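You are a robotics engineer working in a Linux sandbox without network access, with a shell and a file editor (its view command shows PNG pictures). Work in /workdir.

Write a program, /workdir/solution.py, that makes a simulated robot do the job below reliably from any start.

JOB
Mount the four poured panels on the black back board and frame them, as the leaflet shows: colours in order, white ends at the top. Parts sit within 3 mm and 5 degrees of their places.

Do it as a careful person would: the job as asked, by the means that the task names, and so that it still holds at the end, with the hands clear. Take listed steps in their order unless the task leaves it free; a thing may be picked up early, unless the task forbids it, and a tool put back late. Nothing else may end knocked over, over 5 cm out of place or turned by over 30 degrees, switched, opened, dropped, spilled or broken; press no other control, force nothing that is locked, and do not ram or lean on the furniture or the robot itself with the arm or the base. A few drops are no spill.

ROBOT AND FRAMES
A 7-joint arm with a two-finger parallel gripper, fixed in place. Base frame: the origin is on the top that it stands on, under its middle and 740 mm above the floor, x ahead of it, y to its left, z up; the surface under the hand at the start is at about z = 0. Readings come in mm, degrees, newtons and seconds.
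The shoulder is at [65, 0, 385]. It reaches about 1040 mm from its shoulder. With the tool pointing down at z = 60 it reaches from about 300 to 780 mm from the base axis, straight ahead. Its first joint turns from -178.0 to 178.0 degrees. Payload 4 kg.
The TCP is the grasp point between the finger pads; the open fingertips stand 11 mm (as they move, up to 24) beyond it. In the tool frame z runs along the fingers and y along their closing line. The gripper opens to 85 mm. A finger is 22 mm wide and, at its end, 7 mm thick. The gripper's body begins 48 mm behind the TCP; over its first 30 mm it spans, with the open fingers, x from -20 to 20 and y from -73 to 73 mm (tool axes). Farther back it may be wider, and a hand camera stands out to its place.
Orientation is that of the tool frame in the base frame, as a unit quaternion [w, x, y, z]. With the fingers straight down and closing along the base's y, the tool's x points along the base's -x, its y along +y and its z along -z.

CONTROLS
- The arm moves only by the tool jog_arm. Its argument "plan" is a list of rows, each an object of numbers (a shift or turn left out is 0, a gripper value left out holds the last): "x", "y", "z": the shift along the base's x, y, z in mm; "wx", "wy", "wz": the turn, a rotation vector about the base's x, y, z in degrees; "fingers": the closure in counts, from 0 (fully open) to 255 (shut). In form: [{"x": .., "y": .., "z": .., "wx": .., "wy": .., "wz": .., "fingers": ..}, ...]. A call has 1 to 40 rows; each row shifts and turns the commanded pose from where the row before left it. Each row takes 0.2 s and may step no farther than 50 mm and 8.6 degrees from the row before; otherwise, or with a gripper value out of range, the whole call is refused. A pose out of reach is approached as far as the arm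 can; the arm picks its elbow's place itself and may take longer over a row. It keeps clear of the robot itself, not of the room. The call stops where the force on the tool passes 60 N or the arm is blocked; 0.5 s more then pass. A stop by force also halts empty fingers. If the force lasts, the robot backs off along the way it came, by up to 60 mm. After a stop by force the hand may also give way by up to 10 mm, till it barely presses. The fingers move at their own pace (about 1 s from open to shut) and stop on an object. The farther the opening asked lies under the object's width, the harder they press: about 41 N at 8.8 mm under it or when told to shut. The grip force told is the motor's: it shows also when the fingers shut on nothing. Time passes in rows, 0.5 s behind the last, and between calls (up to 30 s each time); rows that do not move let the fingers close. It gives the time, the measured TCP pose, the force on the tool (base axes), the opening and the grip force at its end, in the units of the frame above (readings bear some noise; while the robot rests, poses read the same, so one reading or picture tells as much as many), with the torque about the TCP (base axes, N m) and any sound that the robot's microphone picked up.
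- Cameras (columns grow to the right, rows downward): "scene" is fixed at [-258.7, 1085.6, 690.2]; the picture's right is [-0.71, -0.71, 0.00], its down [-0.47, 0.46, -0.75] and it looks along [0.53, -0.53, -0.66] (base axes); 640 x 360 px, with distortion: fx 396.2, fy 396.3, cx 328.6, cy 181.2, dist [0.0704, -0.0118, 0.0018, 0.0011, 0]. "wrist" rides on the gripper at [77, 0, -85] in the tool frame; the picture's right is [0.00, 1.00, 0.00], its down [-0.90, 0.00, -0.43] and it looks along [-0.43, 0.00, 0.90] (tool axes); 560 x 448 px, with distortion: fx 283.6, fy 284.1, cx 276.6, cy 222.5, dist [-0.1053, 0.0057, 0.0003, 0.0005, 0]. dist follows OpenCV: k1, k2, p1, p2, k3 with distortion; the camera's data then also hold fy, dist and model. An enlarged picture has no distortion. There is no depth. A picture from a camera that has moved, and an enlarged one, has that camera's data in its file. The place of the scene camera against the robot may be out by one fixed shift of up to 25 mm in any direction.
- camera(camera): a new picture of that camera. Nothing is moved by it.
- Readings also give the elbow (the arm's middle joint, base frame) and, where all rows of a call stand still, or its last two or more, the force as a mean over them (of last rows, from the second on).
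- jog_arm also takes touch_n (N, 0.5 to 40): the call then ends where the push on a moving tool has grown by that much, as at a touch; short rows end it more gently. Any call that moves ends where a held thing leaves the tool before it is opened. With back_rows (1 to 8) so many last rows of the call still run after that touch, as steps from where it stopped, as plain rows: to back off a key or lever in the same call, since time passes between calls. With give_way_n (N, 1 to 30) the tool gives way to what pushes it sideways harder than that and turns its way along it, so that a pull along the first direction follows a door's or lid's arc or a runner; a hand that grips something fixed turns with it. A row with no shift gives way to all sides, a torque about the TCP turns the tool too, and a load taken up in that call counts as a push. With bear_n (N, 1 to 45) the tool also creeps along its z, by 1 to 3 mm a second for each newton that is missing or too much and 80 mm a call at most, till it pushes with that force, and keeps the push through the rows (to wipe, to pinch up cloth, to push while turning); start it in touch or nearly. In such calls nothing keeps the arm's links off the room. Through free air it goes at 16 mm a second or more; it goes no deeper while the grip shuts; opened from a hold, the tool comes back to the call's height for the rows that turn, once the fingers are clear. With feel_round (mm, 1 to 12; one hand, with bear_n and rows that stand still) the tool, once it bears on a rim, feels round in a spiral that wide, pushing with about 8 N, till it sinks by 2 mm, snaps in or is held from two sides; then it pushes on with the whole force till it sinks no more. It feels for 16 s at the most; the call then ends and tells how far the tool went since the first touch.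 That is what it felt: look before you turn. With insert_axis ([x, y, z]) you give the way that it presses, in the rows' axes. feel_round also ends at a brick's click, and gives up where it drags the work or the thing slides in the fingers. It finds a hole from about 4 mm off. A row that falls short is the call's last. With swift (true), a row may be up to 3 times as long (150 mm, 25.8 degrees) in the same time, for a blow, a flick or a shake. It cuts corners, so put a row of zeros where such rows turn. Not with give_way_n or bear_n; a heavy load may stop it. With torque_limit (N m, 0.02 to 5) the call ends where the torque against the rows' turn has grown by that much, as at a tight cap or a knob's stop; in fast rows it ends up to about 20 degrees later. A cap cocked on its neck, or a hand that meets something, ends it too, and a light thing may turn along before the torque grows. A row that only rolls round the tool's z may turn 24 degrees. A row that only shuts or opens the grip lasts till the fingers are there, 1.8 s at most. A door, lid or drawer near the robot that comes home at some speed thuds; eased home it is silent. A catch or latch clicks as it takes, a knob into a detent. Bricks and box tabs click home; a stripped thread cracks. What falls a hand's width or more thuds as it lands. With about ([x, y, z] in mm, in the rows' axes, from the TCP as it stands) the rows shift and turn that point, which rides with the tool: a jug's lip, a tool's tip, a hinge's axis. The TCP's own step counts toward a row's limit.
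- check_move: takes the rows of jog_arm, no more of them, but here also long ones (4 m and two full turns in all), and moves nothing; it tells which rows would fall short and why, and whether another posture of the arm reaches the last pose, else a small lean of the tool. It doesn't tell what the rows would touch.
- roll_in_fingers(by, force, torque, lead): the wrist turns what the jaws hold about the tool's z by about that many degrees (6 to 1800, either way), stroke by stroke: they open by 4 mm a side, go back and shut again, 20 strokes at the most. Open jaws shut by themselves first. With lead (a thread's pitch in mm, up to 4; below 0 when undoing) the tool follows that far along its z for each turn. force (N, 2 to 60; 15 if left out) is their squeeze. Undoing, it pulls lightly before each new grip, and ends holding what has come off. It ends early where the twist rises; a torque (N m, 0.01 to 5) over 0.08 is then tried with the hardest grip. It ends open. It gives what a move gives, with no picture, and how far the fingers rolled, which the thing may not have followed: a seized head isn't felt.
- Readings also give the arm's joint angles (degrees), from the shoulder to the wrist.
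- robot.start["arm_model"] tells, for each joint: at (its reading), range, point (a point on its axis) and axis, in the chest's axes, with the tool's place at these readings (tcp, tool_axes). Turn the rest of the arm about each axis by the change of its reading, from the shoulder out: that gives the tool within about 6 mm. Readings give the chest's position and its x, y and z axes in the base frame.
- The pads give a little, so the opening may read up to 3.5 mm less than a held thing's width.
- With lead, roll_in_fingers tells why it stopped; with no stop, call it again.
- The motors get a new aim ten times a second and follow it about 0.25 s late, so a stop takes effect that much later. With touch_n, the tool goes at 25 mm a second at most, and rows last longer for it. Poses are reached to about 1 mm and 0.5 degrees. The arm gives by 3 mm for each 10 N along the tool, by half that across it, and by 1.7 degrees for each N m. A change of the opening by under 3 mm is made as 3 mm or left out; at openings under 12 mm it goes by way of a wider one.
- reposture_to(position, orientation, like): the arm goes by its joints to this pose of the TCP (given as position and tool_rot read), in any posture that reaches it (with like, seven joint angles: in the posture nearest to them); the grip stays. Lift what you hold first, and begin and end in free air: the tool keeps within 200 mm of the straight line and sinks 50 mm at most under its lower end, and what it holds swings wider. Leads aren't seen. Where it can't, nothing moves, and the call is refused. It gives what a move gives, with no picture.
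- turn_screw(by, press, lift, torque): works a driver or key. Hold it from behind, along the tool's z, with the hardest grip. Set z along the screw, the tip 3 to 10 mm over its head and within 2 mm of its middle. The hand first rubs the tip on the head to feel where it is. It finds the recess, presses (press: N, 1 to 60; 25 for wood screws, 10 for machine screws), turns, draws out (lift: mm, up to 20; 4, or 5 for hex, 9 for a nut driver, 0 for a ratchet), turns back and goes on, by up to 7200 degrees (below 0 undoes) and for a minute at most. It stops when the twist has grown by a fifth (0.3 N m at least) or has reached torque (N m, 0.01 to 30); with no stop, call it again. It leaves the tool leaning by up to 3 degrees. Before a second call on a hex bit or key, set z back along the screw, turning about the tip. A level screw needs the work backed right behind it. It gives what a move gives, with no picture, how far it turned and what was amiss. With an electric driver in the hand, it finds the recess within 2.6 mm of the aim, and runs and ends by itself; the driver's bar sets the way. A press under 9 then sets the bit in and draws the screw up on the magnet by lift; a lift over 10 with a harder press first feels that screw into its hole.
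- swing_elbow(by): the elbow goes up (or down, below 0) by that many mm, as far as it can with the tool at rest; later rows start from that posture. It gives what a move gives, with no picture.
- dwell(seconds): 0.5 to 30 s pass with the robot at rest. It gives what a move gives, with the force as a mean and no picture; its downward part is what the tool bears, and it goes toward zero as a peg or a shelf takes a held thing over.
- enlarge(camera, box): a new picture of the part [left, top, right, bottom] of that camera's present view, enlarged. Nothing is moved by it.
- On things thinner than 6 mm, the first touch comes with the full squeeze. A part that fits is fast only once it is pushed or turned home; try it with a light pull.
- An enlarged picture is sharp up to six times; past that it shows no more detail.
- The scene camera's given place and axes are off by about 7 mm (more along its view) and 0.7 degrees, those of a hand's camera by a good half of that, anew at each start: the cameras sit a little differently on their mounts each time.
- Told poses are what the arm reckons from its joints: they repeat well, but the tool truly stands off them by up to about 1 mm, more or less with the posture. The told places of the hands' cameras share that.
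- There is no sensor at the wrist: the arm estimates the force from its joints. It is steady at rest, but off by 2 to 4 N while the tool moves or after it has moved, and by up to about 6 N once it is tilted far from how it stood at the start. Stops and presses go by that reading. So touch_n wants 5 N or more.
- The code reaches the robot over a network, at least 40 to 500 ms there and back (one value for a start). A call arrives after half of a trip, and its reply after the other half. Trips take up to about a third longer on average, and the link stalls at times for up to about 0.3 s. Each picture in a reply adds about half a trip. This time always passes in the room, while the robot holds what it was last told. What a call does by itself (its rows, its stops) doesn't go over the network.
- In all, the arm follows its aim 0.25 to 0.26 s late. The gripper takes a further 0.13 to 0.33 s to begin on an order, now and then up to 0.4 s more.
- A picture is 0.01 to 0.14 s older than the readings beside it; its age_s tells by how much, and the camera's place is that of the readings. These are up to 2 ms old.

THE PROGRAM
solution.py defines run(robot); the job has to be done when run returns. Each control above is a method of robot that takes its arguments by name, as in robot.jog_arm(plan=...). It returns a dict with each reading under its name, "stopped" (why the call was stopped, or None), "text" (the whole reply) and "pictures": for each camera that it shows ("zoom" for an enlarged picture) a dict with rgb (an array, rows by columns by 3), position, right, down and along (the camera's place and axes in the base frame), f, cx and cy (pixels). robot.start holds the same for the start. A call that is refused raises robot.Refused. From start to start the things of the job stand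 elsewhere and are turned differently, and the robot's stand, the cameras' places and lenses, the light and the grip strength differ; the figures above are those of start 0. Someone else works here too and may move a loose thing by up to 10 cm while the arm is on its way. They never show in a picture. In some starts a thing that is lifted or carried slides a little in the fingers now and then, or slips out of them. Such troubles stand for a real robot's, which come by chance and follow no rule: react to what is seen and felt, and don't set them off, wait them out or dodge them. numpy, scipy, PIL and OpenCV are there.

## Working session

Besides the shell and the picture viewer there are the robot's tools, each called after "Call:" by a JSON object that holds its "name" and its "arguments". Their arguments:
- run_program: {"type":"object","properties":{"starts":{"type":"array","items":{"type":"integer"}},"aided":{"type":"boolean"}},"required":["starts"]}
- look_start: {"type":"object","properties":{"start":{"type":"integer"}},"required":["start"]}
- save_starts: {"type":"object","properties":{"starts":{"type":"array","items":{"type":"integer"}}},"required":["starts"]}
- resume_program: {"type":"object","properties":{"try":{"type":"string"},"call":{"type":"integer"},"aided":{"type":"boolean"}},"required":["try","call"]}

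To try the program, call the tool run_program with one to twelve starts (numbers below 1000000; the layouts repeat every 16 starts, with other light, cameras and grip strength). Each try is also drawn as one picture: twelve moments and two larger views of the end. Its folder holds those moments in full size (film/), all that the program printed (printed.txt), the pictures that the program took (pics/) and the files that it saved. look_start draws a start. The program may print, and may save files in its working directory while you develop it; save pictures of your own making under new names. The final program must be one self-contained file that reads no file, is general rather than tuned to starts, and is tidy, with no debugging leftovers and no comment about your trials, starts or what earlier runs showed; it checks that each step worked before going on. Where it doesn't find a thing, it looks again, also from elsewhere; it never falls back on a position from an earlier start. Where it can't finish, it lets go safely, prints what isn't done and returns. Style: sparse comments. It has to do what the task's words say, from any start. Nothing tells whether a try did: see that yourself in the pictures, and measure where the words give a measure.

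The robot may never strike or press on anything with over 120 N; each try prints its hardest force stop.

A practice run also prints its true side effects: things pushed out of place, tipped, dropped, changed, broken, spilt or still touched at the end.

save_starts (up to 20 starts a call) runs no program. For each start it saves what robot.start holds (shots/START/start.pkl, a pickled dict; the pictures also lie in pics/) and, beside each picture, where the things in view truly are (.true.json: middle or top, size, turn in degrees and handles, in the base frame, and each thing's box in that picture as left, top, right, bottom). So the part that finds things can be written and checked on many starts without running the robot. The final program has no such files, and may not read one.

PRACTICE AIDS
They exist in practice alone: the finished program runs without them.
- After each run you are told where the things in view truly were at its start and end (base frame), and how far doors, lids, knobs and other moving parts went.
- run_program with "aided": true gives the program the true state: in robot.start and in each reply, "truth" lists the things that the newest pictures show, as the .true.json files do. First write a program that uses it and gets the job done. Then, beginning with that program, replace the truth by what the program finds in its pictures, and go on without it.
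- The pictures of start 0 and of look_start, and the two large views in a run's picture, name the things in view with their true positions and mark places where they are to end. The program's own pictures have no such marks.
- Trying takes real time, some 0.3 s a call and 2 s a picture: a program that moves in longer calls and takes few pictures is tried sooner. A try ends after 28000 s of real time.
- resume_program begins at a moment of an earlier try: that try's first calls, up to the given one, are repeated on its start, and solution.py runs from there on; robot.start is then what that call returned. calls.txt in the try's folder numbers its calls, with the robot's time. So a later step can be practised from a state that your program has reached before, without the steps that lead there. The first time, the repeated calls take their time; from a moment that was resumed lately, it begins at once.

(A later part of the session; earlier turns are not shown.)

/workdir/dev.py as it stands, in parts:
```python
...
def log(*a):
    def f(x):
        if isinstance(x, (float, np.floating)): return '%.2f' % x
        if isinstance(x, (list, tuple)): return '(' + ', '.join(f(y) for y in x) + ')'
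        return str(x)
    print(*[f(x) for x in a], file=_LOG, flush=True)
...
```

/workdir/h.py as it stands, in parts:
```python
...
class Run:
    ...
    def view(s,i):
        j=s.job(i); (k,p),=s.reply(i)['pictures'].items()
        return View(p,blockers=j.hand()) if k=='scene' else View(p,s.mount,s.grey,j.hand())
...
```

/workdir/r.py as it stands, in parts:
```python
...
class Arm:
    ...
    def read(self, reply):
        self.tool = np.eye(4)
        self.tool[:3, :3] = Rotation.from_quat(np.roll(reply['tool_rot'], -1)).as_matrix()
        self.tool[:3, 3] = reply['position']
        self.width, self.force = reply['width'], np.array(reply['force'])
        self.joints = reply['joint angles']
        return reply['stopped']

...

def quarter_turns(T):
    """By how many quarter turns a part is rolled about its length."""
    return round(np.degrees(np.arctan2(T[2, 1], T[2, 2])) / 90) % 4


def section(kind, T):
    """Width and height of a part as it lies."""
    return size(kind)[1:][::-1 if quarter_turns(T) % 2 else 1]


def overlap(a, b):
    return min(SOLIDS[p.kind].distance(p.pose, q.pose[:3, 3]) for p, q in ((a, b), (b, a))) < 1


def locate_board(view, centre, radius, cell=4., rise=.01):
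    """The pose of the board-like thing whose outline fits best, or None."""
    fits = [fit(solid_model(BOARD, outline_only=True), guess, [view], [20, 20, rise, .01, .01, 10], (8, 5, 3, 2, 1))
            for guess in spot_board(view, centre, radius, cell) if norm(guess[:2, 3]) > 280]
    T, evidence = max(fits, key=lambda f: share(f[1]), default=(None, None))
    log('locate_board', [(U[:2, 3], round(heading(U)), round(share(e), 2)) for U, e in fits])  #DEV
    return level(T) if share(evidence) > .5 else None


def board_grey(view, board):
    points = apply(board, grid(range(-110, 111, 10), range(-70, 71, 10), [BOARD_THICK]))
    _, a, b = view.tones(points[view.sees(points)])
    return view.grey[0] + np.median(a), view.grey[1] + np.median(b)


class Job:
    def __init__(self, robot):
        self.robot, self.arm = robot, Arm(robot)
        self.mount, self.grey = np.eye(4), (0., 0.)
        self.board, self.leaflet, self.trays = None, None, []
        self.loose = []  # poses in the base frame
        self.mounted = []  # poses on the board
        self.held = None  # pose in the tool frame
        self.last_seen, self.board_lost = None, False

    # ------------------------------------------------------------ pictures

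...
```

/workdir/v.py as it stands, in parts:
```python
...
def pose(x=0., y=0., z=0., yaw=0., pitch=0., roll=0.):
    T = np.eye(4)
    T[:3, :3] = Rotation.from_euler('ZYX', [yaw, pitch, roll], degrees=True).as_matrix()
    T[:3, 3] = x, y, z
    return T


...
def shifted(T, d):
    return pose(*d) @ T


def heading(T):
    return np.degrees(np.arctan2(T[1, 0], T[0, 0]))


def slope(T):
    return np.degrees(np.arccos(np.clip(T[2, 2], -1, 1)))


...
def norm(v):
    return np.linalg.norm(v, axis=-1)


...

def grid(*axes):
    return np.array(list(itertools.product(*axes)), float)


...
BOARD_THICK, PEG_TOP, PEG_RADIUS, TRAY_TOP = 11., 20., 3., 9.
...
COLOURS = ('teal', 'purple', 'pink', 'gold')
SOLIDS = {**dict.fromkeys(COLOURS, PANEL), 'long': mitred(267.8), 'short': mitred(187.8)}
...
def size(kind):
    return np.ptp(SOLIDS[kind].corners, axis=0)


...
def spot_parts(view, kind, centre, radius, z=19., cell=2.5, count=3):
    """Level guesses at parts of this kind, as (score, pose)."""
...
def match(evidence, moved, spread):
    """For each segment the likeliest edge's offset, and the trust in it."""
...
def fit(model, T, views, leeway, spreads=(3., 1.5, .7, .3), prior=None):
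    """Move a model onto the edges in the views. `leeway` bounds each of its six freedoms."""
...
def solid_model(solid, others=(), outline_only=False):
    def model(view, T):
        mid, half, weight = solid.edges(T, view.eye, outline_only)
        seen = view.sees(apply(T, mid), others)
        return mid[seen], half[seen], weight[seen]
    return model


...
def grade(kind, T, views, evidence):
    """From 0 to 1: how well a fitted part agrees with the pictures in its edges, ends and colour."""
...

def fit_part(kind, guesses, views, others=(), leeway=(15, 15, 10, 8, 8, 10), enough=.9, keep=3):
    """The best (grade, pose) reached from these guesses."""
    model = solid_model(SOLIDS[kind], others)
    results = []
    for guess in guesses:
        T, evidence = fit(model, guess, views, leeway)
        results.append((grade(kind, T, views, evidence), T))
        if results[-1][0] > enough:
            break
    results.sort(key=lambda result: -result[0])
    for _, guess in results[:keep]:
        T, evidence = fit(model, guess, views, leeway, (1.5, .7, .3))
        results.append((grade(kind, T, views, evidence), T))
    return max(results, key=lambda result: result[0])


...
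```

```bash
cd /workdir && ls shots | tr '\n' ' '; ls shots/1 shots/1/pics 2>/dev/null; python3 -c "
import json,glob
f=glob.glob('shots/1/**/*scene*.true.json',recursive=True)[0]
print(json.dumps(json.load(open(f)))[:2500])"; cat tv3.py | head -60; ls runs/011_start1; cat runs/011_start1/printed.txt | head -20
```

```text
0 1 10 11 12 13 14 15 2 3 4 5 6 7 8 9 shots/1:
pics
start.pkl

shots/1/pics:
000_scene.json
000_scene.png
000_scene.true.json
000_wrist.json
000_wrist.png
000_wrist.true.json
{"time_s": 0.0, "things": [{"name": "black back board", "centre": [305.0, 527.0, 10.0], "size": [270.0, 190.0, 20.0], "yaw": 178.0, "tilt": 0, "foot_top_z": [0.0, 20.0], "box": [269, 163, 370, 230]}, {"name": "long oak rail", "centre": [680.0, 517.0, 20.0], "size": [268.0, 16.0, 22.0], "yaw": -90.0, "tilt": 0, "foot_top_z": [9.0, 31.0], "box": [228, 124, 299, 150]}, {"name": "long oak rail", "centre": [551.0, 489.0, 20.0], "size": [268.0, 16.0, 22.0], "yaw": 89.0, "tilt": 0, "foot_top_z": [9.0, 31.0], "box": [250, 136, 322, 163]}, {"name": "short oak rail", "centre": [625.0, 501.0, 20.0], "size": [188.0, 16.0, 22.0], "yaw": 87.0, "tilt": 0, "foot_top_z": [9.0, 31.0], "box": [248, 132, 299, 151]}, {"name": "short oak rail", "centre": [501.0, 530.0, 20.0], "size": [188.0, 16.0, 22.0], "yaw": 88.0, "tilt": 0, "foot_top_z": [9.0, 31.0], "box": [256, 149, 309, 170]}, {"name": "teal poured panel", "centre": [-55.0, 443.0, 17.0], "size": [42.0, 130.0, 16.0], "yaw": 98.0, "tilt": 0, "foot_top_z": [9.0, 25.0], "box": [397, 232, 449, 272]}, {"name": "purple poured panel", "centre": [88.0, 672.0, 14.0], "size": [42.0, 130.0, 16.0], "yaw": -86.0, "tilt": 15, "foot_top_z": [0.0, 29.0], "box": [292, 231, 336, 273]}, {"name": "pink poured panel", "centre": [-64.0, 577.0, 17.0], "size": [42.0,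 130.0, 16.0], "yaw": -8.0, "tilt": 0, "foot_top_z": [9.0, 25.0], "box": [353, 258, 410, 291]}, {"name": "gold poured panel", "centre": [79.0, 398.0, 17.0], "size": [42.0, 130.0, 16.0], "yaw": 15.0, "tilt": 0, "foot_top_z": [9.0, 25.0], "box": [381, 200, 422, 234]}, {"name": "panel board", "centre": [29.0, 501.0, 5.0], "size": [240.0, 320.0, 9.0], "yaw": 179.0, "tilt": 0, "foot_top_z": [0.0, 9.0], "box": [310, 200, 462, 301]}, {"name": "clean stir stick", "centre": [-211.0, 246.0, 99.0], "size": [18.0, 2.0, 150.0], "yaw": 80.0, "tilt": 13, "foot_top_z": [26.0, 173.0], "box": [533, 203, 544, 242]}, {"name": "clean stir stick", "centre": [-243.0, 273.0, 99.0], "size": [18.0, 2.0, 150.0], "yaw": -159.0, "tilt": 13, "foot_top_z": [26.0, 173.0], "box": [538, 223, 552, 245]}, {"name": "clean stir stick", "centre": [-251.0, 231.0, 99.0], "size": [18.0, 2.0, 150.0], "yaw": -42.0, "tilt": 13, "foot_top_z": [26.0, 173.0], "box": [551, 215, 576, 246]}, {"name": "stick pot", "centre": [-235.0, 250.0, 65.0], "size": [64.0, 64.0, 85.0], "yaw": -90.0, "tilt": 0, "foot_top_z": [22.0, 107.0], "box": [523, 228, 562, 275]}, {"name": "pump collar", "centre": [-235.0, 100.0, 199.0], "size": [38.0, 38.0, 
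from tv1 import *
cal=pickle.load(open('cal.pkl','rb'))
def tp(t):
    return pose(*t['centre'],t['yaw']+(90 if 'pour' in t['name'] else 0))
res={}
for f in sorted(cal):
    L=pickle.load(open(f,'rb')); m,Tb,grey=cal[f]; print(f)
    for i,P in enumerate(L):
        if P['tag'].startswith('hover'):
            t=min(thing(P,P['tag'][6:]),key=lambda t:norm(mk(P).project(np.array(t['centre']))-[280,160])); kind=t['name'].split()[0]
            V=[mk(P,mount=m,grey=grey),mk(L[i-1],mount=m,grey=grey)]; t0=time.time()
            c=spot_parts(V[0],kind,np.array(t['centre'])+[20,-10,0],220)
            c.sort(key=lambda c:norm(c[1][:2,3]-t['centre'][:2])); t1=time.time()
            if not c: print('   none',kind); continue
            g,T=fit_part(kind,upright_guesses(kind,c[0][1],V[0].eye),V); t2=time.time()
            g1,T1=fit_part(kind,upright_guesses(kind,c[0][1],V[0].eye),V[:1])
            g2=fit_part(kind,[T@pose(yaw=180)]+[T@pose(yaw=y,roll=r) for r in(90,-90) for y in(0,180)],V,enough=1)[0]
            res[f,i]=(kind,T)
            print('  %-6s'%kind,np.array([x[0] for x in c]),untwist(inv(T)@c[0][1])[[0,1]],'g %.2f %.2f wrong %.2f'%(g,g1,g2),untwist(inv(tp(t))@T).round(1),'1v',untwist(inv(T)@T1).round(1),'%.1f %.1f'%(t1-t0,t2-t1))
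pickle.dump(res,open('parts.pkl','wb'))
calls.txt
film
film.png
log.txt
pics
printed.txt
rec.pkl
solution.py
mounted 8
```

```bash
cd /workdir && python3 - <<'EOF'
s=open('v.py').read()
i=s.index("def fit_part(")
s=s[:i]+'''def quarter_turns(T):
    """By how many quarter turns a part is rolled about its length."""
    return round(np.degrees(np.arctan2(T[2, 1], T[2, 2])) / 90) % 4


def section(kind, T):
    """Width and height of a part as it lies."""
    return size(kind)[1:][::-1 if quarter_turns(T) % 2 else 1]


def lies_flat(T):
    return slope(T @ pose(roll=-90 * quarter_turns(T))) < 1


def leeway_of(T, flat):
    if not flat:
        return 15, 15, 10, 8, 8, 10
    return (15, .7, 15, .1, 10, .1) if quarter_turns(T) % 2 else (15, 15, .7, .1, .1, 10)


def fit_part(kind, guesses, views, others, flat, enough=.8):
    """The best (grade, pose) reached from these guesses."""
    model = solid_model(SOLIDS[kind], others)
    results = []
    for guess in guesses:
        T, evidence = fit(model, guess, views, leeway_of(guess, flat))
        results.append((grade(kind, T, views, evidence), T))
        if results[-1][0] > enough:
            break
    for _, guess in sorted(results, key=first, reverse=True)[:3]:
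        T, evidence = fit(model, guess, views, leeway_of(guess, flat), (1.5, .7, .3))
        results.append((grade(kind, T, views, evidence), T))
    return max(results, key=first)


def at_height(T, eye, z):
    """The same guess, moved along the line of sight to another height."""
    ray = T[:3, 3] - eye
    return shifted(T, ray * (z - T[2, 3]) / ray[2])


def flat_guesses(kind, T, eye, rolls):
    guesses = []
    for floor, roll, x in grid([TRAY_TOP, 0], rolls, [0, 6, -6] + [-22] * (kind in COLOURS and any(rolls))):
        for flip in (0,) if kind in COLOURS or abs(roll) == 90 else (0, 180):
            rest = floor + section(kind, pose(roll=roll))[1] / 2
            guesses.append(at_height(pose(*T[:3, 3], heading(T)), eye, rest) @ pose(x, yaw=flip, roll=roll))
    return guesses


def tilted_guesses(kind, T, eye):
    guesses = []
    for floor, pitch in ((5, 0), (20, 0), (30, 0), (6, 3), (6, -3), (14, 7), (14, -7), (22, 12), (22, -12)):
        for roll in (0, 16, -16) if kind in COLOURS else (0, 25, -25, 90, -90):
            base = at_height(pose(*T[:3, 3], heading(T)), eye, floor + section(kind, pose(roll=roll))[1] / 2)
            for flip in (0,) if kind in COLOURS or abs(roll) == 90 else (0, 180):
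                guesses.append(base @ pose(pitch=pitch) @ pose(yaw=flip, roll=roll))
    return guesses


def identify(kind, guess, views, others=(), thorough=True):
    """Grade and pose of the part near a guess. Flat and upright goes first unless the pictures say otherwise."""
    eye = views[-1].eye
    value, T = fit_part(kind, flat_guesses(kind, guess, eye, [0]), views, others, True)
    if value > (.8 if thorough else .6):
        return value, T
    rivals = [fit_part(kind, [guess, T] + tilted_guesses(kind, guess, eye) * thorough, views, others, False)]
    if thorough:
        rolls = [90, -90, 180] if kind in COLOURS else [90, -90]
        rivals.append(fit_part(kind, flat_guesses(kind, guess, eye, rolls), views, others, True))
    return max([(value, T)] + [(v - .1 + .05 * lies_flat(U), U) for v, U in rivals], key=first)
'''
s=s.replace('''def grid(*axes):''','''def first(pair):
    return pair[0]


def grid(*axes):''')
open('v.py','w').write(s)
EOF
cat > tv7.py <<'EOF'
import json,time
from h import *
exec(open('v.py').read())
def truth(st):
    out=[]
    for t in json.load(open('shots/%d/pics/000_scene.true.json'%(st%16)))['things']:
        k=t['name'].split()[0]
        if k in SOLIDS: out.append((k,np.array(t['centre']),t['yaw'],t['tilt']))
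    return out
for d in sys.argv[1:]:
    R=Run(d); tr=truth(int(d.split('start')[1])); lines=R.log.split('\n'); print('==',d)
    last=None
    for n,l in enumerate(lines):
        m=re.match(r'   #(\d+) (camera|enlarge)',l)
        if m: last=int(m[1]); prevraw=last if m[2]=='camera' else prevraw
        m=re.match(r'find (\w+) grade (\S+) \[(.*?)\] yaw (\S+) slope (\S+)',l)
        if m:
            kind=m[1]; p=np.array([float(x) for x in m[3].split()]); raw=R.view(prevraw); close=R.view(last)
            c=min(spot_parts(raw,kind,p,250,count=5),key=lambda c:norm(c[1][:2,3]-p[:2]),default=None)
            if c is None: print(kind,'none'); continue
            t0=time.time(); g0,T0=identify(kind,c[1],[raw],thorough=False); t1=time.time()
            g,T=identify(kind,T0,[close]); t2=time.time()
            t=min([t for t in tr if t[0]==kind],key=lambda t:norm(t[1]-p))
            e=T[:3,3]-t[1]
            print('#%d %-6s old %s sl %4s | raw %.2f sl %.1f d %.1f | new %.2f sl %4.1f z %.1f q%d'%(last,kind,m[2],m[5],g0,slope(T0),norm(T0[:3,3]-T[:3,3]),g,slope(T),T[2,3],quarter_turns(T)), ('err %s tilt %d'%(e.round(1),t[3]) if norm(e)<12 else 'moved'),'%.1f %.1f'%(t1-t0,t2-t1))
EOF
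OMP_NUM_THREADS=1 python3 tv7.py 011_start0 011_start1 011_start4 011_start5 > o1.txt & OMP_NUM_THREADS=1 python3 tv7.py 011_start6 011_start8 011_start11 > o2.txt; wait; cat o1.txt o2.txt
```

```text
== 011_start0
#21 teal   old 0.89 sl  0.6 | raw 0.89 sl 0.0 d 0.4 | new 0.89 sl  0.0 z 16.9 q0 err [ 1.4  0.2 -0.1] tilt 0 0.0 0.0
#36 teal   old 0.87 sl  2.2 | raw 0.67 sl 0.1 d 15.5 | new 0.77 sl  2.2 z 34.2 q0 moved 0.1 0.3
#64 purple old 0.86 sl  2.8 | raw 0.84 sl 0.0 d 0.6 | new 0.87 sl  0.0 z 16.6 q0 err [ 1.5  0.1 -0.4] tilt 0 0.0 0.0
#95 pink   old 0.84 sl  3.3 | raw 0.86 sl 0.0 d 1.0 | new 0.84 sl  0.0 z 17.0 q0 err [ 1.9 -0.2  0. ] tilt 0 0.0 0.0
#115 pink   old 0.81 sl  3.1 | raw 0.79 sl 0.0 d 0.4 | new 0.79 sl  0.0 z 17.1 q0 moved 0.1 0.3
#122 pink   old 0.87 sl  0.2 | raw 0.85 sl 0.0 d 0.7 | new 0.87 sl  0.0 z 16.8 q0 moved 0.0 0.0
#146 gold   old 0.84 sl  1.2 | raw 0.74 sl 0.0 d 0.5 | new 0.84 sl  0.0 z 16.9 q0 err [ 1.9  0.4 -0.1] tilt 0 0.0 0.0
#179 long   old 0.72 sl  4.7 | raw 0.68 sl 0.0 d 1.0 | new 0.64 sl  0.0 z 20.5 q0 err [ 0.9 -0.2  0.5] tilt 0 0.1 0.7
#214 long   old 0.73 sl  0.8 | raw 0.68 sl 0.0 d 0.9 | new 0.69 sl  0.7 z 20.5 q0 err [ 1.  -0.3  0.5] tilt 0 0.1 0.7
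#233 long   old 0.62 sl  8.6 | raw 0.65 sl 0.0 d 1.7 | new 0.69 sl  0.1 z 20.2 q0 moved 0.1 0.8
#264 short  old 0.71 sl  0.5 | raw 0.68 sl 0.0 d 0.4 | new 0.69 sl  0.0 z 20.6 q0 err [ 1.2 -0.3  0.6] tilt 0 0.1 0.7
#294 short  old 0.71 sl  1.6 | raw 0.74 sl 0.0 d 0.6 | new 0.71 sl  0.0 z 20.4 q0 err [ 1.2 -0.5  0.4] tilt 0 0.1 0.6
== 011_start1
#36 teal   old 0.88 sl  5.1 | raw 0.82 sl 0.0 d 0.6 | new 0.89 sl  0.0 z 16.1 q0 err [ 0.8  1.1 -0.9] tilt 0 0.0 0.0
#66 purple old 0.82 sl 14.0 | raw 0.67 sl 0.0 d 1.8 | new 0.72 sl 13.6 z 17.9 q0 err [-0.1  0.2  3.9] tilt 15 0.0 0.2
#85 purple old 0.87 sl  5.6 | raw 0.83 sl 0.0 d 0.7 | new 0.89 sl  0.1 z 16.6 q0 moved 0.0 0.0
#97 purple old 0.83 sl  0.5 | raw 0.91 sl 0.0 d 0.8 | new 0.82 sl  0.1 z 17.1 q0 moved 0.0 0.0
#125 pink   old 0.89 sl  2.0 | raw 0.87 sl 0.0 d 0.5 | new 0.89 sl  0.0 z 17.0 q0 err [-0.2  1.  -0. ] tilt 0 0.0 0.0
#149 gold   old 0.89 sl  1.3 | raw 0.88 sl 0.0 d 0.4 | new 0.89 sl  0.0 z 16.6 q0 err [ 0.4  0.6 -0.4] tilt 0 0.0 0.0
#156 gold   old 0.89 sl  1.2 | raw 0.82 sl 0.0 d 0.4 | new 0.83 sl  0.0 z 16.6 q0 err [ 0.3  0.7 -0.4] tilt 0 0.0 0.0
#163 gold   old 0.89 sl  1.1 | raw 0.82 sl 0.0 d 0.4 | new 0.83 sl  0.0 z 16.8 q0 err [ 0.2  0.4 -0.2] tilt 0 0.0 0.0
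#189 long   old 0.81 sl  2.2 | raw 0.77 sl 0.0 d 0.5 | new 0.82 sl  0.0 z 19.7 q0 err [ 0.4 -0.6 -0.3] tilt 0 0.1 0.0
#224 long   old 0.78 sl  1.3 | raw 0.76 sl 0.0 d 0.8 | new 0.78 sl  0.0 z 20.2 q0 err [ 0.7 -0.3  0.2] tilt 0 0.1 0.6
#243 long   old 0.80 sl  3.9 | raw 0.72 sl 0.0 d 0.9 | new 0.77 sl  0.0 z 19.8 q0 moved 0.1 0.3
#270 short  old 0.75 sl  6.4 | raw 0.75 sl 0.0 d 0.5 | new 0.77 sl  0.1 z 19.4 q0 err [ 0.6 -0.4 -0.6] tilt 0 0.1 0.7
#302 short  old 0.79 sl  2.1 | raw 0.77 sl 0.0 d 0.4 | new 0.78 sl  0.0 z 20.0 q0 err [ 0.6  0.2 -0. ] tilt 0 0.1 0.6
== 011_start4
#21 teal   old 0.90 sl  0.5 | raw 0.90 sl 0.0 d 0.5 | new 0.90 sl  0.0 z 16.5 q0 err [ 0.1 -1.1 -0.5] tilt 0 0.0 0.0
#54 purple old 0.89 sl  2.7 | raw 0.90 sl 0.0 d 0.6 | new 0.88 sl  0.0 z 17.2 q0 err [ 0.2 -0.9  0.2] tilt 0 0.0 0.0
#87 pink   old 0.90 sl  4.1 | raw 0.86 sl 0.0 d 0.6 | new 0.88 sl  0.0 z 17.2 q0 err [ 0.2 -0.4  0.2] tilt 0 0.0 0.0
#106 pink   old 0.90 sl  4.9 | raw 0.82 sl 0.0 d 1.0 | new 0.90 sl  0.0 z 16.2 q0 moved 0.0 0.0
#125 pink   old 0.89 sl  2.5 | raw 0.83 sl 0.0 d 0.7 | new 0.92 sl  0.1 z 16.0 q0 moved 0.0 0.0
#153 gold   old 0.33 sl 16.8 | raw 0.14 sl 0.0 d 10.8 | new 0.17 sl  0.0 z 7.8 q0 moved 0.1 0.4
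#158 gold   old 0.34 sl 97.9 | raw 0.18 sl 0.0 d 15.0 | new 0.01 sl  0.0 z 17.0 q0 moved 0.1 0.4
#161 gold   old 0.89 sl  1.8 | raw 0.77 sl 0.0 d 0.7 | new 0.88 sl  0.1 z 17.0 q0 err [ 0.1 -0.4 -0. ] tilt 0 0.1 0.0
long none
#194 long   old 0.29 sl 34.9 | raw 0.20 sl 0.1 d 11.4 | new 0.05 sl  0.0 z 10.3 q0 moved 0.1 0.6
long none
#204 long   old 0.77 sl  0.7 | raw 0.69 sl 0.0 d 0.6 | new 0.77 sl  0.0 z 20.2 q0 err [-0.2 -0.6  0.2] tilt 0 0.1 0.7
#232 long   old 0.80 sl  0.9 | raw 0.76 sl 0.0 d 0.4 | new 0.78 sl  0.0 z 20.1 q0 err [-0.3 -0.6  0.1] tilt 0 0.1 0.7
#262 short  old 0.78 sl  1.4 | raw 0.76 sl 0.0 d 0.6 | new 0.78 sl  0.0 z 20.4 q0 err [ 0.  -0.4  0.4] tilt 0 0.1 0.6
#295 short  old 0.77 sl  2.7 | raw 0.66 sl 0.0 d 0.8 | new 0.70 sl  0.0 z 20.2 q0 err [ 0.2 -0.7  0.2] tilt 0 0.1 0.7
== 011_start5
#22 teal   old 0.91 sl  4.3 | raw 0.84 sl 0.0 d 0.9 | new 0.86 sl  0.0 z 16.2 q0 err [ 0.9 -0.3 -0.8] tilt 0 0.0 0.0
#55 purple old 0.91 sl  1.7 | raw 0.90 sl 0.0 d 0.7 | new 0.90 sl  0.0 z 17.4 q0 err [ 1.  -0.7  0.4] tilt 0 0.0 0.0
#74 purple old 0.90 sl  2.0 | raw 0.84 sl 0.0 d 0.5 | new 0.90 sl  0.0 z 16.7 q0 moved 0.0 0.0
#107 pink   old 0.90 sl  4.6 | raw 0.91 sl 0.0 d 0.7 | new 0.89 sl  0.0 z 16.9 q0 err [ 1.  -0.5 -0.1] tilt 0 0.0 0.0
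#126 pink   old 0.90 sl  5.7 | raw 0.82 sl 0.0 d 1.1 | new 0.89 sl  0.1 z 15.8 q0 moved 0.0 0.0
#150 gold   old 0.85 sl  1.8 | raw 0.66 sl 0.0 d 1.6 | new 0.73 sl  1.8 z 15.3 q0 err [ 0.8 -0.9 -1.7] tilt 0 0.0 0.2
#183 long   old 0.78 sl  1.0 | raw 0.72 sl 0.0 d 0.6 | new 0.78 sl  0.0 z 20.1 q0 err [ 0.4 -0.1  0.1] tilt 0 0.1 0.6
#215 long   old 0.78 sl  3.4 | raw 0.75 sl 0.0 d 1.2 | new 0.80 sl  0.0 z 19.8 q0 err [ 0.1 -0.4 -0.2] tilt 0 0.1 0.2
#243 short  old 0.77 sl  1.0 | raw 0.71 sl 0.0 d 0.6 | new 0.77 sl  0.0 z 20.0 q0 err [ 0.8 -0.5  0. ] tilt 0 0.1 0.6
#271 short  old 0.79 sl  0.9 | raw 0.77 sl 0.0 d 0.5 | new 0.77 sl  0.0 z 20.1 q0 err [ 0.5 -0.3  0.1] tilt 0 0.1 0.6
== 011_start6
#22 teal   old 0.89 sl  1.4 | raw 0.89 sl 0.0 d 0.4 | new 0.88 sl  0.0 z 17.0 q0 err [-0.7 -2.6  0. ] tilt 0 0.0 0.0
#42 teal   old 0.01 sl 25.4 | raw 0.26 sl 0.0 d 12.6 | new 0.00 sl  0.0 z 17.0 q0 moved 0.1 0.0
#45 teal   old 0.93 sl 14.7 | raw 0.68 sl 0.0 d 17.7 | new 0.83 sl 14.7 z 24.6 q0 moved 0.1 0.3
#71 purple old 0.89 sl  1.9 | raw 0.82 sl 0.0 d 0.6 | new 0.83 sl  0.0 z 16.5 q0 err [-1.1 -2.5 -0.5] tilt 0 0.0 0.0
#99 pink   old 0.89 sl  0.6 | raw 0.81 sl 0.0 d 0.5 | new 0.83 sl  0.0 z 16.7 q0 err [-1.  -2.7 -0.3] tilt 0 0.0 0.0
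#125 gold   old 0.89 sl  0.5 | raw 0.85 sl 0.0 d 0.5 | new 0.89 sl  0.0 z 17.1 q0 err [-1.4 -2.1  0.1] tilt 0 0.0 0.0
#153 long   old 0.75 sl  6.1 | raw 0.66 sl 0.0 d 1.1 | new 0.73 sl  0.0 z 19.6 q0 err [-3.  -1.9 -0.4] tilt 0 0.1 0.8
#163 long   old 0.36 sl  4.1 | raw 0.37 sl 6.9 d 10.2 | new 0.28 sl 12.7 z -1.6 q0 moved 0.1 0.7
#168 long   old 0.77 sl  3.5 | raw 0.67 sl 0.0 d 0.8 | new 0.73 sl  0.0 z 19.3 q0 moved 0.1 0.8
#188 long   old 0.66 sl 16.3 | raw 0.66 sl 0.0 d 1.7 | new 0.73 sl  0.0 z 19.6 q0 moved 0.1 0.7
#195 long   old 0.69 sl 15.8 | raw 0.67 sl 0.0 d 1.5 | new 0.74 sl  0.0 z 19.6 q0 moved 0.1 0.7
#208 long   old 0.74 sl  3.5 | raw 0.67 sl 0.0 d 0.7 | new 0.74 sl  0.1 z 19.7 q0 moved 0.1 0.7
#240 long   old 0.36 sl 34.5 | raw 0.83 sl 0.0 d 1.2 | new 0.58 sl  0.0 z 20.1 q0 moved 0.0 0.6
#245 long   old 0.78 sl  1.6 | raw 0.76 sl 0.0 d 0.6 | new 0.78 sl  0.0 z 20.1 q0 err [-2.7  5.5  0.1] tilt 0 0.1 0.6
#278 short  old 0.73 sl  6.7 | raw 0.63 sl 0.0 d 0.4 | new 0.72 sl  0.0 z 20.5 q0 err [-5.4  1.4  0.5] tilt 0 0.1 0.6
#312 short  old 0.84 sl  1.9 | raw 0.77 sl 0.0 d 0.9 | new 0.81 sl  0.1 z 19.1 q0 err [-2.9  3.8 -0.9] tilt 0 0.1 0.0
== 011_start8
#22 teal   old 0.89 sl  0.9 | raw 0.84 sl 0.0 d 0.5 | new 0.83 sl  0.0 z 16.7 q0 err [ 0.6  0.8 -0.3] tilt 0 0.0 0.0
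#55 purple old 0.84 sl  5.5 | raw 0.80 sl 0.0 d 0.6 | new 0.87 sl  0.1 z 16.1 q0 err [ 1.3  0.2 -0.9] tilt 0 0.0 0.0
#79 pink   old 0.86 sl  3.4 | raw 0.80 sl 0.0 d 0.9 | new 0.91 sl  0.1 z 16.1 q0 err [ 1.1  0.8 -0.9] tilt 0 0.0 0.0
#103 gold   old 0.81 sl  1.4 | raw 0.79 sl 0.0 d 0.4 | new 0.81 sl  0.0 z 16.8 q0 err [ 0.6  0.4 -0.2] tilt 0 0.0 0.0
#145 long   old 0.72 sl  7.8 | raw 0.71 sl 0.0 d 1.0 | new 0.70 sl  0.0 z 20.3 q0 err [ 0.7 -0.8  0.3] tilt 0 0.1 0.7
#178 long   old 0.00 sl  8.9 | raw 0.31 sl 0.0 d 11.3 | new 0.35 sl  0.0 z 20.1 q0 moved 0.1 0.7
#183 long   old 0.79 sl  2.0 | raw 0.72 sl 0.0 d 0.7 | new 0.75 sl  0.0 z 20.4 q0 err [ 0.9 -0.6  0.4] tilt 0 0.1 0.7
#190 long   old 0.76 sl  1.6 | raw 0.72 sl 0.0 d 1.0 | new 0.74 sl  0.0 z 20.4 q0 err [ 0.7 -0.7  0.4] tilt 0 0.1 0.7
#209 long   old 0.77 sl  4.8 | raw 0.69 sl 0.0 d 1.1 | new 0.76 sl  0.0 z 19.8 q0 moved 0.1 0.8
#235 short  old 0.73 sl  3.1 | raw 0.59 sl 1.4 d 2.6 | new 0.64 sl  3.7 z 18.4 q0 err [ 0.4  0.4 -1.6] tilt 0 0.1 0.7
#258 short  old 0.82 sl  0.9 | raw 0.77 sl 0.0 d 0.6 | new 0.81 sl  0.2 z 19.8 q0 moved 0.1 0.1
#284 short  old 0.76 sl  1.8 | raw 0.78 sl 0.0 d 0.7 | new 0.76 sl  0.0 z 20.0 q0 err [ 1.  -0.3  0. ] tilt 0 0.1 0.7
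== 011_start11
#21 teal   old 0.86 sl  2.4 | raw 0.85 sl 0.0 d 1.3 | new 0.89 sl  0.1 z 16.6 q0 err [ 1.2 -0.3 -0.4] tilt 0 0.0 0.0
#45 purple old 0.90 sl  3.2 | raw 0.90 sl 0.0 d 0.8 | new 0.88 sl  0.0 z 17.5 q0 err [ 0.8 -0.   0.5] tilt 0 0.0 0.0
#79 pink   old 0.90 sl  2.8 | raw 0.90 sl 0.0 d 1.0 | new 0.88 sl  0.0 z 17.2 q0 err [ 0.7 -0.   0.2] tilt 0 0.0 0.0
#98 pink   old 0.90 sl  4.0 | raw 0.84 sl 0.0 d 1.0 | new 0.90 sl  0.1 z 16.4 q0 moved 0.0 0.0
#124 gold   old 0.89 sl  2.1 | raw 0.81 sl 0.0 d 0.5 | new 0.88 sl  0.1 z 16.9 q0 err [ 0.8 -0.5 -0.1] tilt 0 0.0 0.0
#150 long   old 0.81 sl  0.8 | raw 0.76 sl 0.0 d 0.4 | new 0.79 sl  0.0 z 20.0 q0 err [0.6 0.5 0. ] tilt 0 0.1 0.3
#183 long   old 0.81 sl  1.8 | raw 0.78 sl 0.0 d 0.9 | new 0.80 sl  0.0 z 20.5 q0 err [0.6 0.8 0.5] tilt 0 0.1 0.0
#216 short  old 0.80 sl  1.2 | raw 0.77 sl 0.0 d 0.5 | new 0.79 sl  0.0 z 20.2 q0 err [1.4 0.8 0.2] tilt 0 0.1 0.2
#248 short  old 0.78 sl  2.7 | raw 0.77 sl 0.0 d 0.8 | new 0.80 sl  0.0 z 20.5 q0 err [0.9 0.5 0.5] tilt 0 0.1 0.2
```

```bash
cd /workdir && for d in runs/011_start{0,4,5,6,8}; do echo $d; awk '/^=====/{printf "\n  %s:", $2} /^hold/{printf " %s/%s/%s", $2,$3,$4}' $d/log.txt; echo; done; grep -h '^cpu' runs/011_*/log.txt | tr '\n' ' '; for d in runs/011_*; do grep '^   #.* t ' $d/log.txt | tail -1 | sed 's/.* t \([0-9.]*\).*/\1/'; done | tr '\n' ' '
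```

```text
runs/011_start0

  teal: 0.91/0/1 0.87/1/2 0.94/0/1 0.98/0/1 0.97/0/1 0.97/0/1
  purple: 0.87/1/2 0.90/0/1 0.87/0/1 0.90/0/1 0.91/0/1 0.90/0/1
  pink: 0.95/0/1 0.44/29/50 0.83/0/1 0.90/2/3 0.92/0/1
  gold: 0.87/0/1 0.90/2/3 0.93/0/1 0.94/0/1 0.95/0/1 0.95/0/1 0.94/0/1
  long: 0.71/4/51 0.82/0/1 0.80/1/2 0.84/0/1 0.85/0/1 0.86/0/1 0.84/0/1
  long: 0.50/0/50 0.52/0/50 0.77/0/51 0.84/0/1 0.85/0/1 0.85/0/1 0.84/0/1 0.84/0/1
  short: 0.81/0/1 0.89/0/1 0.90/0/1 0.90/0/1 0.86/0/1 0.86/0/1
  short: 0.84/0/1 0.80/1/2 0.86/0/1 0.79/0/51 0.82/0/1 0.82/0/1 0.86/0/1 0.81/0/1 0.86/0/1 0.84/0/1
runs/011_start4

  teal: 0.87/0/1 0.89/0/1 0.86/0/1 0.88/0/1 0.89/0/1 0.89/0/1 0.89/0/1
  purple: 0.91/0/1 0.91/0/1 0.95/0/1 0.95/0/1 0.95/0/1 0.95/0/1 0.95/0/1
  pink: 0.51/0/50 0.47/0/50 0.90/0/1 0.86/0/1 0.82/1/2 0.91/0/1 0.97/0/1 0.96/0/1 0.98/0/1
  gold: 0.83/0/1 0.92/0/1 0.97/0/1 0.95/0/1 0.93/0/1
  long: 0.79/0/2 0.91/0/1 0.91/0/1 0.91/0/1 0.91/0/1
  long: 0.78/0/51 0.93/0/1 0.92/0/1 0.92/0/1 0.92/0/1 0.92/0/1
  short: 0.75/4/5 0.82/0/1 0.91/0/1 0.90/0/1 0.90/0/1 0.91/0/1 0.90/0/1
  short: 0.72/14/51 0.87/0/1 0.87/0/1 0.85/0/1 0.85/0/1
runs/011_start5

  teal: 0.86/0/1 0.89/0/1 0.92/0/1 0.91/0/1 0.92/0/1 0.91/0/1 0.92/0/1
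  purple: 0.87/0/1 0.89/0/1 0.88/0/1 0.97/0/1 1.00/0/1 0.99/0/1 0.99/0/1 1.00/0/1 1.00/0/1
  pink: 0.89/0/1 0.94/0/1 0.88/0/1 0.98/0/1 1.00/0/1
  gold: 0.86/0/1 0.88/0/1 0.94/0/1 0.96/0/1 0.96/0/1 0.96/0/1 0.95/0/1
  long: 0.83/0/1 0.93/0/1 0.93/0/1 0.93/0/1 0.93/0/1 0.93/0/1 0.92/0/1
  long: 0.89/0/1 0.92/0/1 0.91/0/1 0.92/0/1 0.92/0/1
  short: 0.74/9/10 0.75/0/2 0.77/0/2 0.77/0/2 0.77/0/2
  short: 0.72/9/51 0.85/0/1 0.81/0/1 0.79/0/8 0.77/0/5 0.78/0/8 0.78/0/8
runs/011_start6

  teal: 0.94/0/1 0.11/41/50 0.90/0/1 0.80/0/1 0.86/0/1 0.91/0/1
  purple: 0.94/0/1 0.91/0/1 0.94/0/1 0.94/0/1 0.95/0/1
  pink: 0.93/0/1 0.95/0/1 0.96/0/1 0.97/0/1
  gold: 0.81/0/1 0.89/0/1 0.94/0/1 0.97/0/1 0.98/0/1
  long: 0.82/0/1 0.82/0/1 0.82/0/1 0.91/0/1 0.91/0/1 0.92/0/1 0.92/0/1 0.92/0/1
  long: 0.84/0/1 0.90/0/1 0.91/0/1 0.91/0/1 0.91/0/1 0.91/0/1 0.91/0/1
  short: 0.84/0/1 0.88/0/1 0.92/0/1 0.87/0/1 0.88/0/1 0.86/0/1 0.89/0/1
  short: 0.80/0/2 0.91/0/1 0.91/0/1 0.86/0/1 0.87/0/1 0.91/0/1 0.86/0/1
runs/011_start8

  teal: 0.90/0/1 0.98/0/1 0.99/0/1 1.00/0/1 0.99/0/1 1.00/0/1 1.00/0/1
  purple: 0.78/2/3 0.95/0/1 0.91/0/1
  pink: 0.84/0/1 0.96/0/1 0.97/0/1
  gold: 0.90/0/1 0.98/0/1 1.00/0/1 1.00/0/1 0.99/0/1 1.00/0/1 1.00/0/1 1.00/0/1 1.00/0/1 1.00/0/1
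  long: 0.87/0/1 0.90/0/1 0.86/0/1 0.88/0/1 0.86/0/1 0.85/0/1 0.85/0/1
  long: 0.87/0/1 0.87/0/1 0.81/0/1 0.91/0/1 0.92/0/1 0.91/0/1
  short: 0.69/25/51 0.81/1/2 0.76/0/14 0.76/14/15 0.87/0/1 0.90/0/1 0.90/0/1
  short: 0.82/0/1 0.88/0/1 0.93/0/1 0.89/0/1 0.92/0/1 0.83/0/1 0.91/0/1
cpu 27.24 cpu 31.64 cpu 17.76 cpu 67.07 cpu 34.65 cpu 20.53 cpu 41.43 cpu 27.91 435.20 551.30 336.10 596.30 389.90 370.90 440.80 473.90 
```

```bash
cd /workdir && grep -B8 -A1 '^hold 0\.[0-5]' runs/011_start{0,4,6}/log.txt | cut -c1-190 | grep -v 'travel room'
```

```text
runs/011_start0/log.txt-   #104 jog 28  t 138.10 [64.1, 577.2, 70.3] F [-0.3, 0.5, 1.7] w 12.80 1.00 J [83, 59, -11, 77, 14, 44, 43] Ez 600 stopped in row 10: the held thing left the tool; t
runs/011_start0/log.txt-TROUBLE stopped in row 10: the held thing left the tool; the commanded pose is now the measured one
runs/011_start0/log.txt-   #105 jog 2  t 139.10 [64.4, 577.1, 70.4] F [-0.2, 0.4, 1.9] w 0.00 29.20 J [83, 59, -11, 77, 14, 44, 43] Ez 600  
runs/011_start0/log.txt-set_down cost 2 [ 73.41 574.91  17.  ] 150.00
runs/011_start0/log.txt-   #106 jog 2  t 140.50 [72.9, 574.8, 68.7] F [-0.5, -0.3, 0.3] w 0.00 29.30 J [81, 59, -13, 77, 16, 44, 49] Ez 599  
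runs/011_start0/log.txt-   #107 camera wrist
runs/011_start0/log.txt:hold 0.44 29 50 [12.06 -2.73 -4.59 -2.97 19.88  9.  ] grip [11.73  2.6  21.99]
runs/011_start0/log.txt-   #108 jog 4  t 142.30 [72.8, 576.1, 48.8] F [0.4, -4.9, 14.4] w 0.00 30.80 J [81, 61, -13, 77, 17, 42, 48] Ez 587  
--
runs/011_start0/log.txt-   #217 camera wrist
runs/011_start0/log.txt-hover [ 0.55 -0.31  1.39 -1.65  0.15  0.02] share 0.74 0.52
runs/011_start0/log.txt-   #218 jog 4  t 282.90 [658.9, 506.1, 62.6] F [1.0, -0.4, 0.0] w 34.30 0.10 J [32, 76, -8, 39, -8, 47, 76] Ez 484  
runs/011_start0/log.txt-   #219 jog 6 {'touch_n': 8} t 284.60 [662.9, 507.0, 43.5] F [0.1, -1.5, 1.3] w 34.30 0.10 J [32, 79, -8, 37, -8, 47, 76] Ez 465  
runs/011_start0/log.txt-at grasp [ 0.4   0.08 -0.86  0.04 -0.19  0.07]
runs/011_start0/log.txt-   #220 jog 1  t 286.20 [663.1, 507.0, 43.9] F [-0.8, -1.2, 1.6] w 16.00 40.90 J [31, 79, -9, 36, -8, 47, 76] Ez 463  
runs/011_start0/log.txt-   #221 jog 7  t 288.20 [663.2, 507.6, 99.9] F [-0.9, -0.8, -1.5] w 16.00 40.70 J [31, 74, -9, 37, -8, 51, 75] Ez 499  
runs/011_start0/log.txt-   #222 camera wrist
runs/011_start0/log.txt:hold 0.50 0 50 [-0.01 -0.73  0.78 -5.71 -1.46  1.09] grip [-0.15  0.66 24.64]
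runs/011_start0/log.txt-   #223 jog 2  t 289.80 [663.0, 507.5, 100.4] F [-0.2, -0.5, -1.3] w 16.00 40.70 J [31, 74, -9, 37, -8, 51, 75] Ez 501  
runs/011_start0/log.txt-set_down cost 27 [567.37 467.09  20.  ] 102.00
runs/011_start0/log.txt-   #224 jog 5  t 291.70 [565.7, 458.5, 99.5] F [0.7, 0.7, -0.5] w 16.00 40.80 J [30, 59, -10, 74, -10, 30, 78] Ez 598  
runs/011_start0/log.txt-   #225 camera wrist
runs/011_start0/log.txt:hold 0.52 0 50 [ 0.04 -1.12 -0.69 -6.09 -1.71  0.78] grip [-0.63  0.8  26.08]
runs/011_start0/log.txt-   #226 jog 3  t 293.30 [565.3, 458.4, 82.1] F [0.8, -0.5, 1.5] w 16.00 41.40 J [29, 61, -11, 74, -10, 28, 78] Ez 586  
--
runs/011_start4/log.txt-   #90 camera wrist
runs/011_start4/log.txt-hover [-0.12  0.28  0.08  2.17 -2.85  0.13] share 0.91 0.95
runs/011_start4/log.txt-   #91 jog 4  t 107.50 [532.2, 609.2, 61.9] F [0.6, 0.3, 1.9] w 76.40 0.00 J [75, 82, 48, 40, -24, 52, -67] Ez 436  
runs/011_start4/log.txt-   #92 jog 6 {'touch_n': 8} t 109.20 [531.3, 610.9, 39.8] F [2.2, -0.8, 1.1] w 76.40 0.10 J [76, 85, 50, 39, -26, 52, -68] Ez 416  
runs/011_start4/log.txt-at grasp [-0.23 -0.06 -0.27 -0.02  0.3  -0.16]
runs/011_start4/log.txt-   #93 jog 1  t 111.10 [532.0, 612.4, 42.9] F [1.4, -1.4, 4.1] w 43.20 21.90 J [76, 84, 50, 39, -26, 51, -68] Ez 418  
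runs/011_start4/log.txt-   #94 jog 5  t 112.60 [531.5, 611.5, 76.0] F [2.0, 0.5, 0.4] w 43.20 21.40 J [76, 81, 50, 40, -25, 53, -67] Ez 441  
runs/011_start4/log.txt-   #95 camera wrist
runs/011_start4/log.txt:hold 0.51 0 50 [-1.45 -0.67  6.2  12.39 -8.03  1.05] grip [ 1.06  1.61 23.3 ]
runs/011_start4/log.txt-   #96 jog 3  t 114.20 [531.6, 611.0, 84.3] F [2.1, -0.5, 0.3] w 43.20 21.50 J [76, 80, 50, 41, -25, 54, -66] Ez 447  
runs/011_start4/log.txt-set_down cost 21 [496.7  535.04  17.  ] 132.00
runs/011_start4/log.txt-   #97 jog 6  t 116.30 [480.7, 541.3, 68.9] F [3.2, -0.3, 0.0] w 43.20 22.00 J [93, 85, 62, 62, -25, 46, -94] Ez 416  
runs/011_start4/log.txt-   #98 camera wrist
runs/011_start4/log.txt:hold 0.47 0 50 [-11.18  -2.62  -5.49   2.12  -9.38   5.56] grip [ 6.1   4.33 34.67]
runs/011_start4/log.txt-   #99 jog 4  t 118.00 [481.0, 541.1, 48.7] F [3.5, 0.7, 1.1] w 42.80 21.20 J [93, 87, 62, 61, -27, 46, -95] Ez 398  
--
runs/011_start6/log.txt-   #31 jog 18  t 44.40 [561.8, 245.7, 72.4] F [-0.2, -1.2, 0.2] w 31.20 0.40 J [30, 56, 8, 82, -10, 42, -76] Ez 616 stopped in row 18: the held thing left the tool; t
runs/011_start6/log.txt-TROUBLE stopped in row 18: the held thing left the tool; the commanded pose is now the measured one
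runs/011_start6/log.txt-   #32 jog 2  t 45.40 [561.8, 245.8, 72.4] F [-0.1, -1.1, 0.1] w 0.00 20.70 J [30, 56, 8, 82, -10, 42, -76] Ez 616  
runs/011_start6/log.txt-set_down cost 22 [312.93 427.5   17.  ] 6.00
runs/011_start6/log.txt-   #33 jog 12  t 48.80 [313.5, 427.5, 72.2] F [0.6, -1.0, 0.5] w 0.00 21.40 J [57, 51, -3, 96, 5, 32, -57] Ez 647  
runs/011_start6/log.txt-   #34 camera wrist
runs/011_start6/log.txt:hold 0.11 41 50 [17.6  -2.73  3.59 -3.17 -9.06 -0.91] grip [17.12  2.61 13.93]
runs/011_start6/log.txt-   #35 jog 3  t 50.40 [313.2, 427.1, 54.1] F [0.7, -1.3, 1.3] w 0.00 21.70 J [57, 53, -3, 96, 5, 30, -57] Ez 634  
```

```bash
cd /workdir && python3 - <<'EOF'
import json,cv2,numpy as np
ims=[]
for s in range(16):
    im=np.full((420,420,3),255,np.uint8)
    def P(x,y): return (int(210+(x-250)*.27),int(210-(y-300)*.27))
    cv2.circle(im,P(0,0),12,(0,0,0),1); cv2.circle(im,P(60,0),int(725*.27),(200,200,200),1)
    for t in json.load(open('shots/%d/pics/000_scene.true.json'%s))['things']:
        if 'size' not in t or 'centre' not in t: continue
        c=t['centre']; a=np.radians(t.get('yaw',0)); R=np.array([[np.cos(a),-np.sin(a)],[np.sin(a),np.cos(a)]])
        pts=[P(*(c[:2]+R@(np.array(t['size'][:2])*d/2))) for d in ([1,1],[1,-1],[-1,-1],[-1,1])]
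        top=t.get('foot_top_z',[0,0])[1]
        cv2.polylines(im,[np.array(pts)],True,(0,0,255) if top>45 else (0,140,0) if ('rail' in t['name'] or 'pour' in t['name']) else (90,90,90),1)
    cv2.putText(im,str(s),(5,20),0,.7,(0,0,0),2); ims.append(im)
cv2.imwrite('t1.png',np.vstack([np.hstack(ims[i:i+4]) for i in range(0,16,4)]))
print(sorted({(t['name'],tuple(t['size']),t['foot_top_z'][1]) for t in json.load(open('shots/1/pics/000_scene.true.json'))['things'] if 'size' in t}))
EOF
```

```text
[('black back board', (270.0, 190.0, 20.0), 20.0), ('clean stir stick', (18.0, 2.0, 150.0), 173.0), ('gold poured panel', (42.0, 130.0, 16.0), 25.0), ('long oak rail', (268.0, 16.0, 22.0), 31.0), ('panel board', (240.0, 320.0, 9.0), 9.0), ('pink poured panel', (42.0, 130.0, 16.0), 25.0), ('pump collar', (38.0, 38.0, 15.0), 206.0), ('purple poured panel', (42.0, 130.0, 16.0), 29.0), ('short oak rail', (188.0, 16.0, 22.0), 31.0), ('stick pot', (64.0, 64.0, 85.0), 107.0), ('teal poured panel', (42.0, 130.0, 16.0), 25.0)]
```

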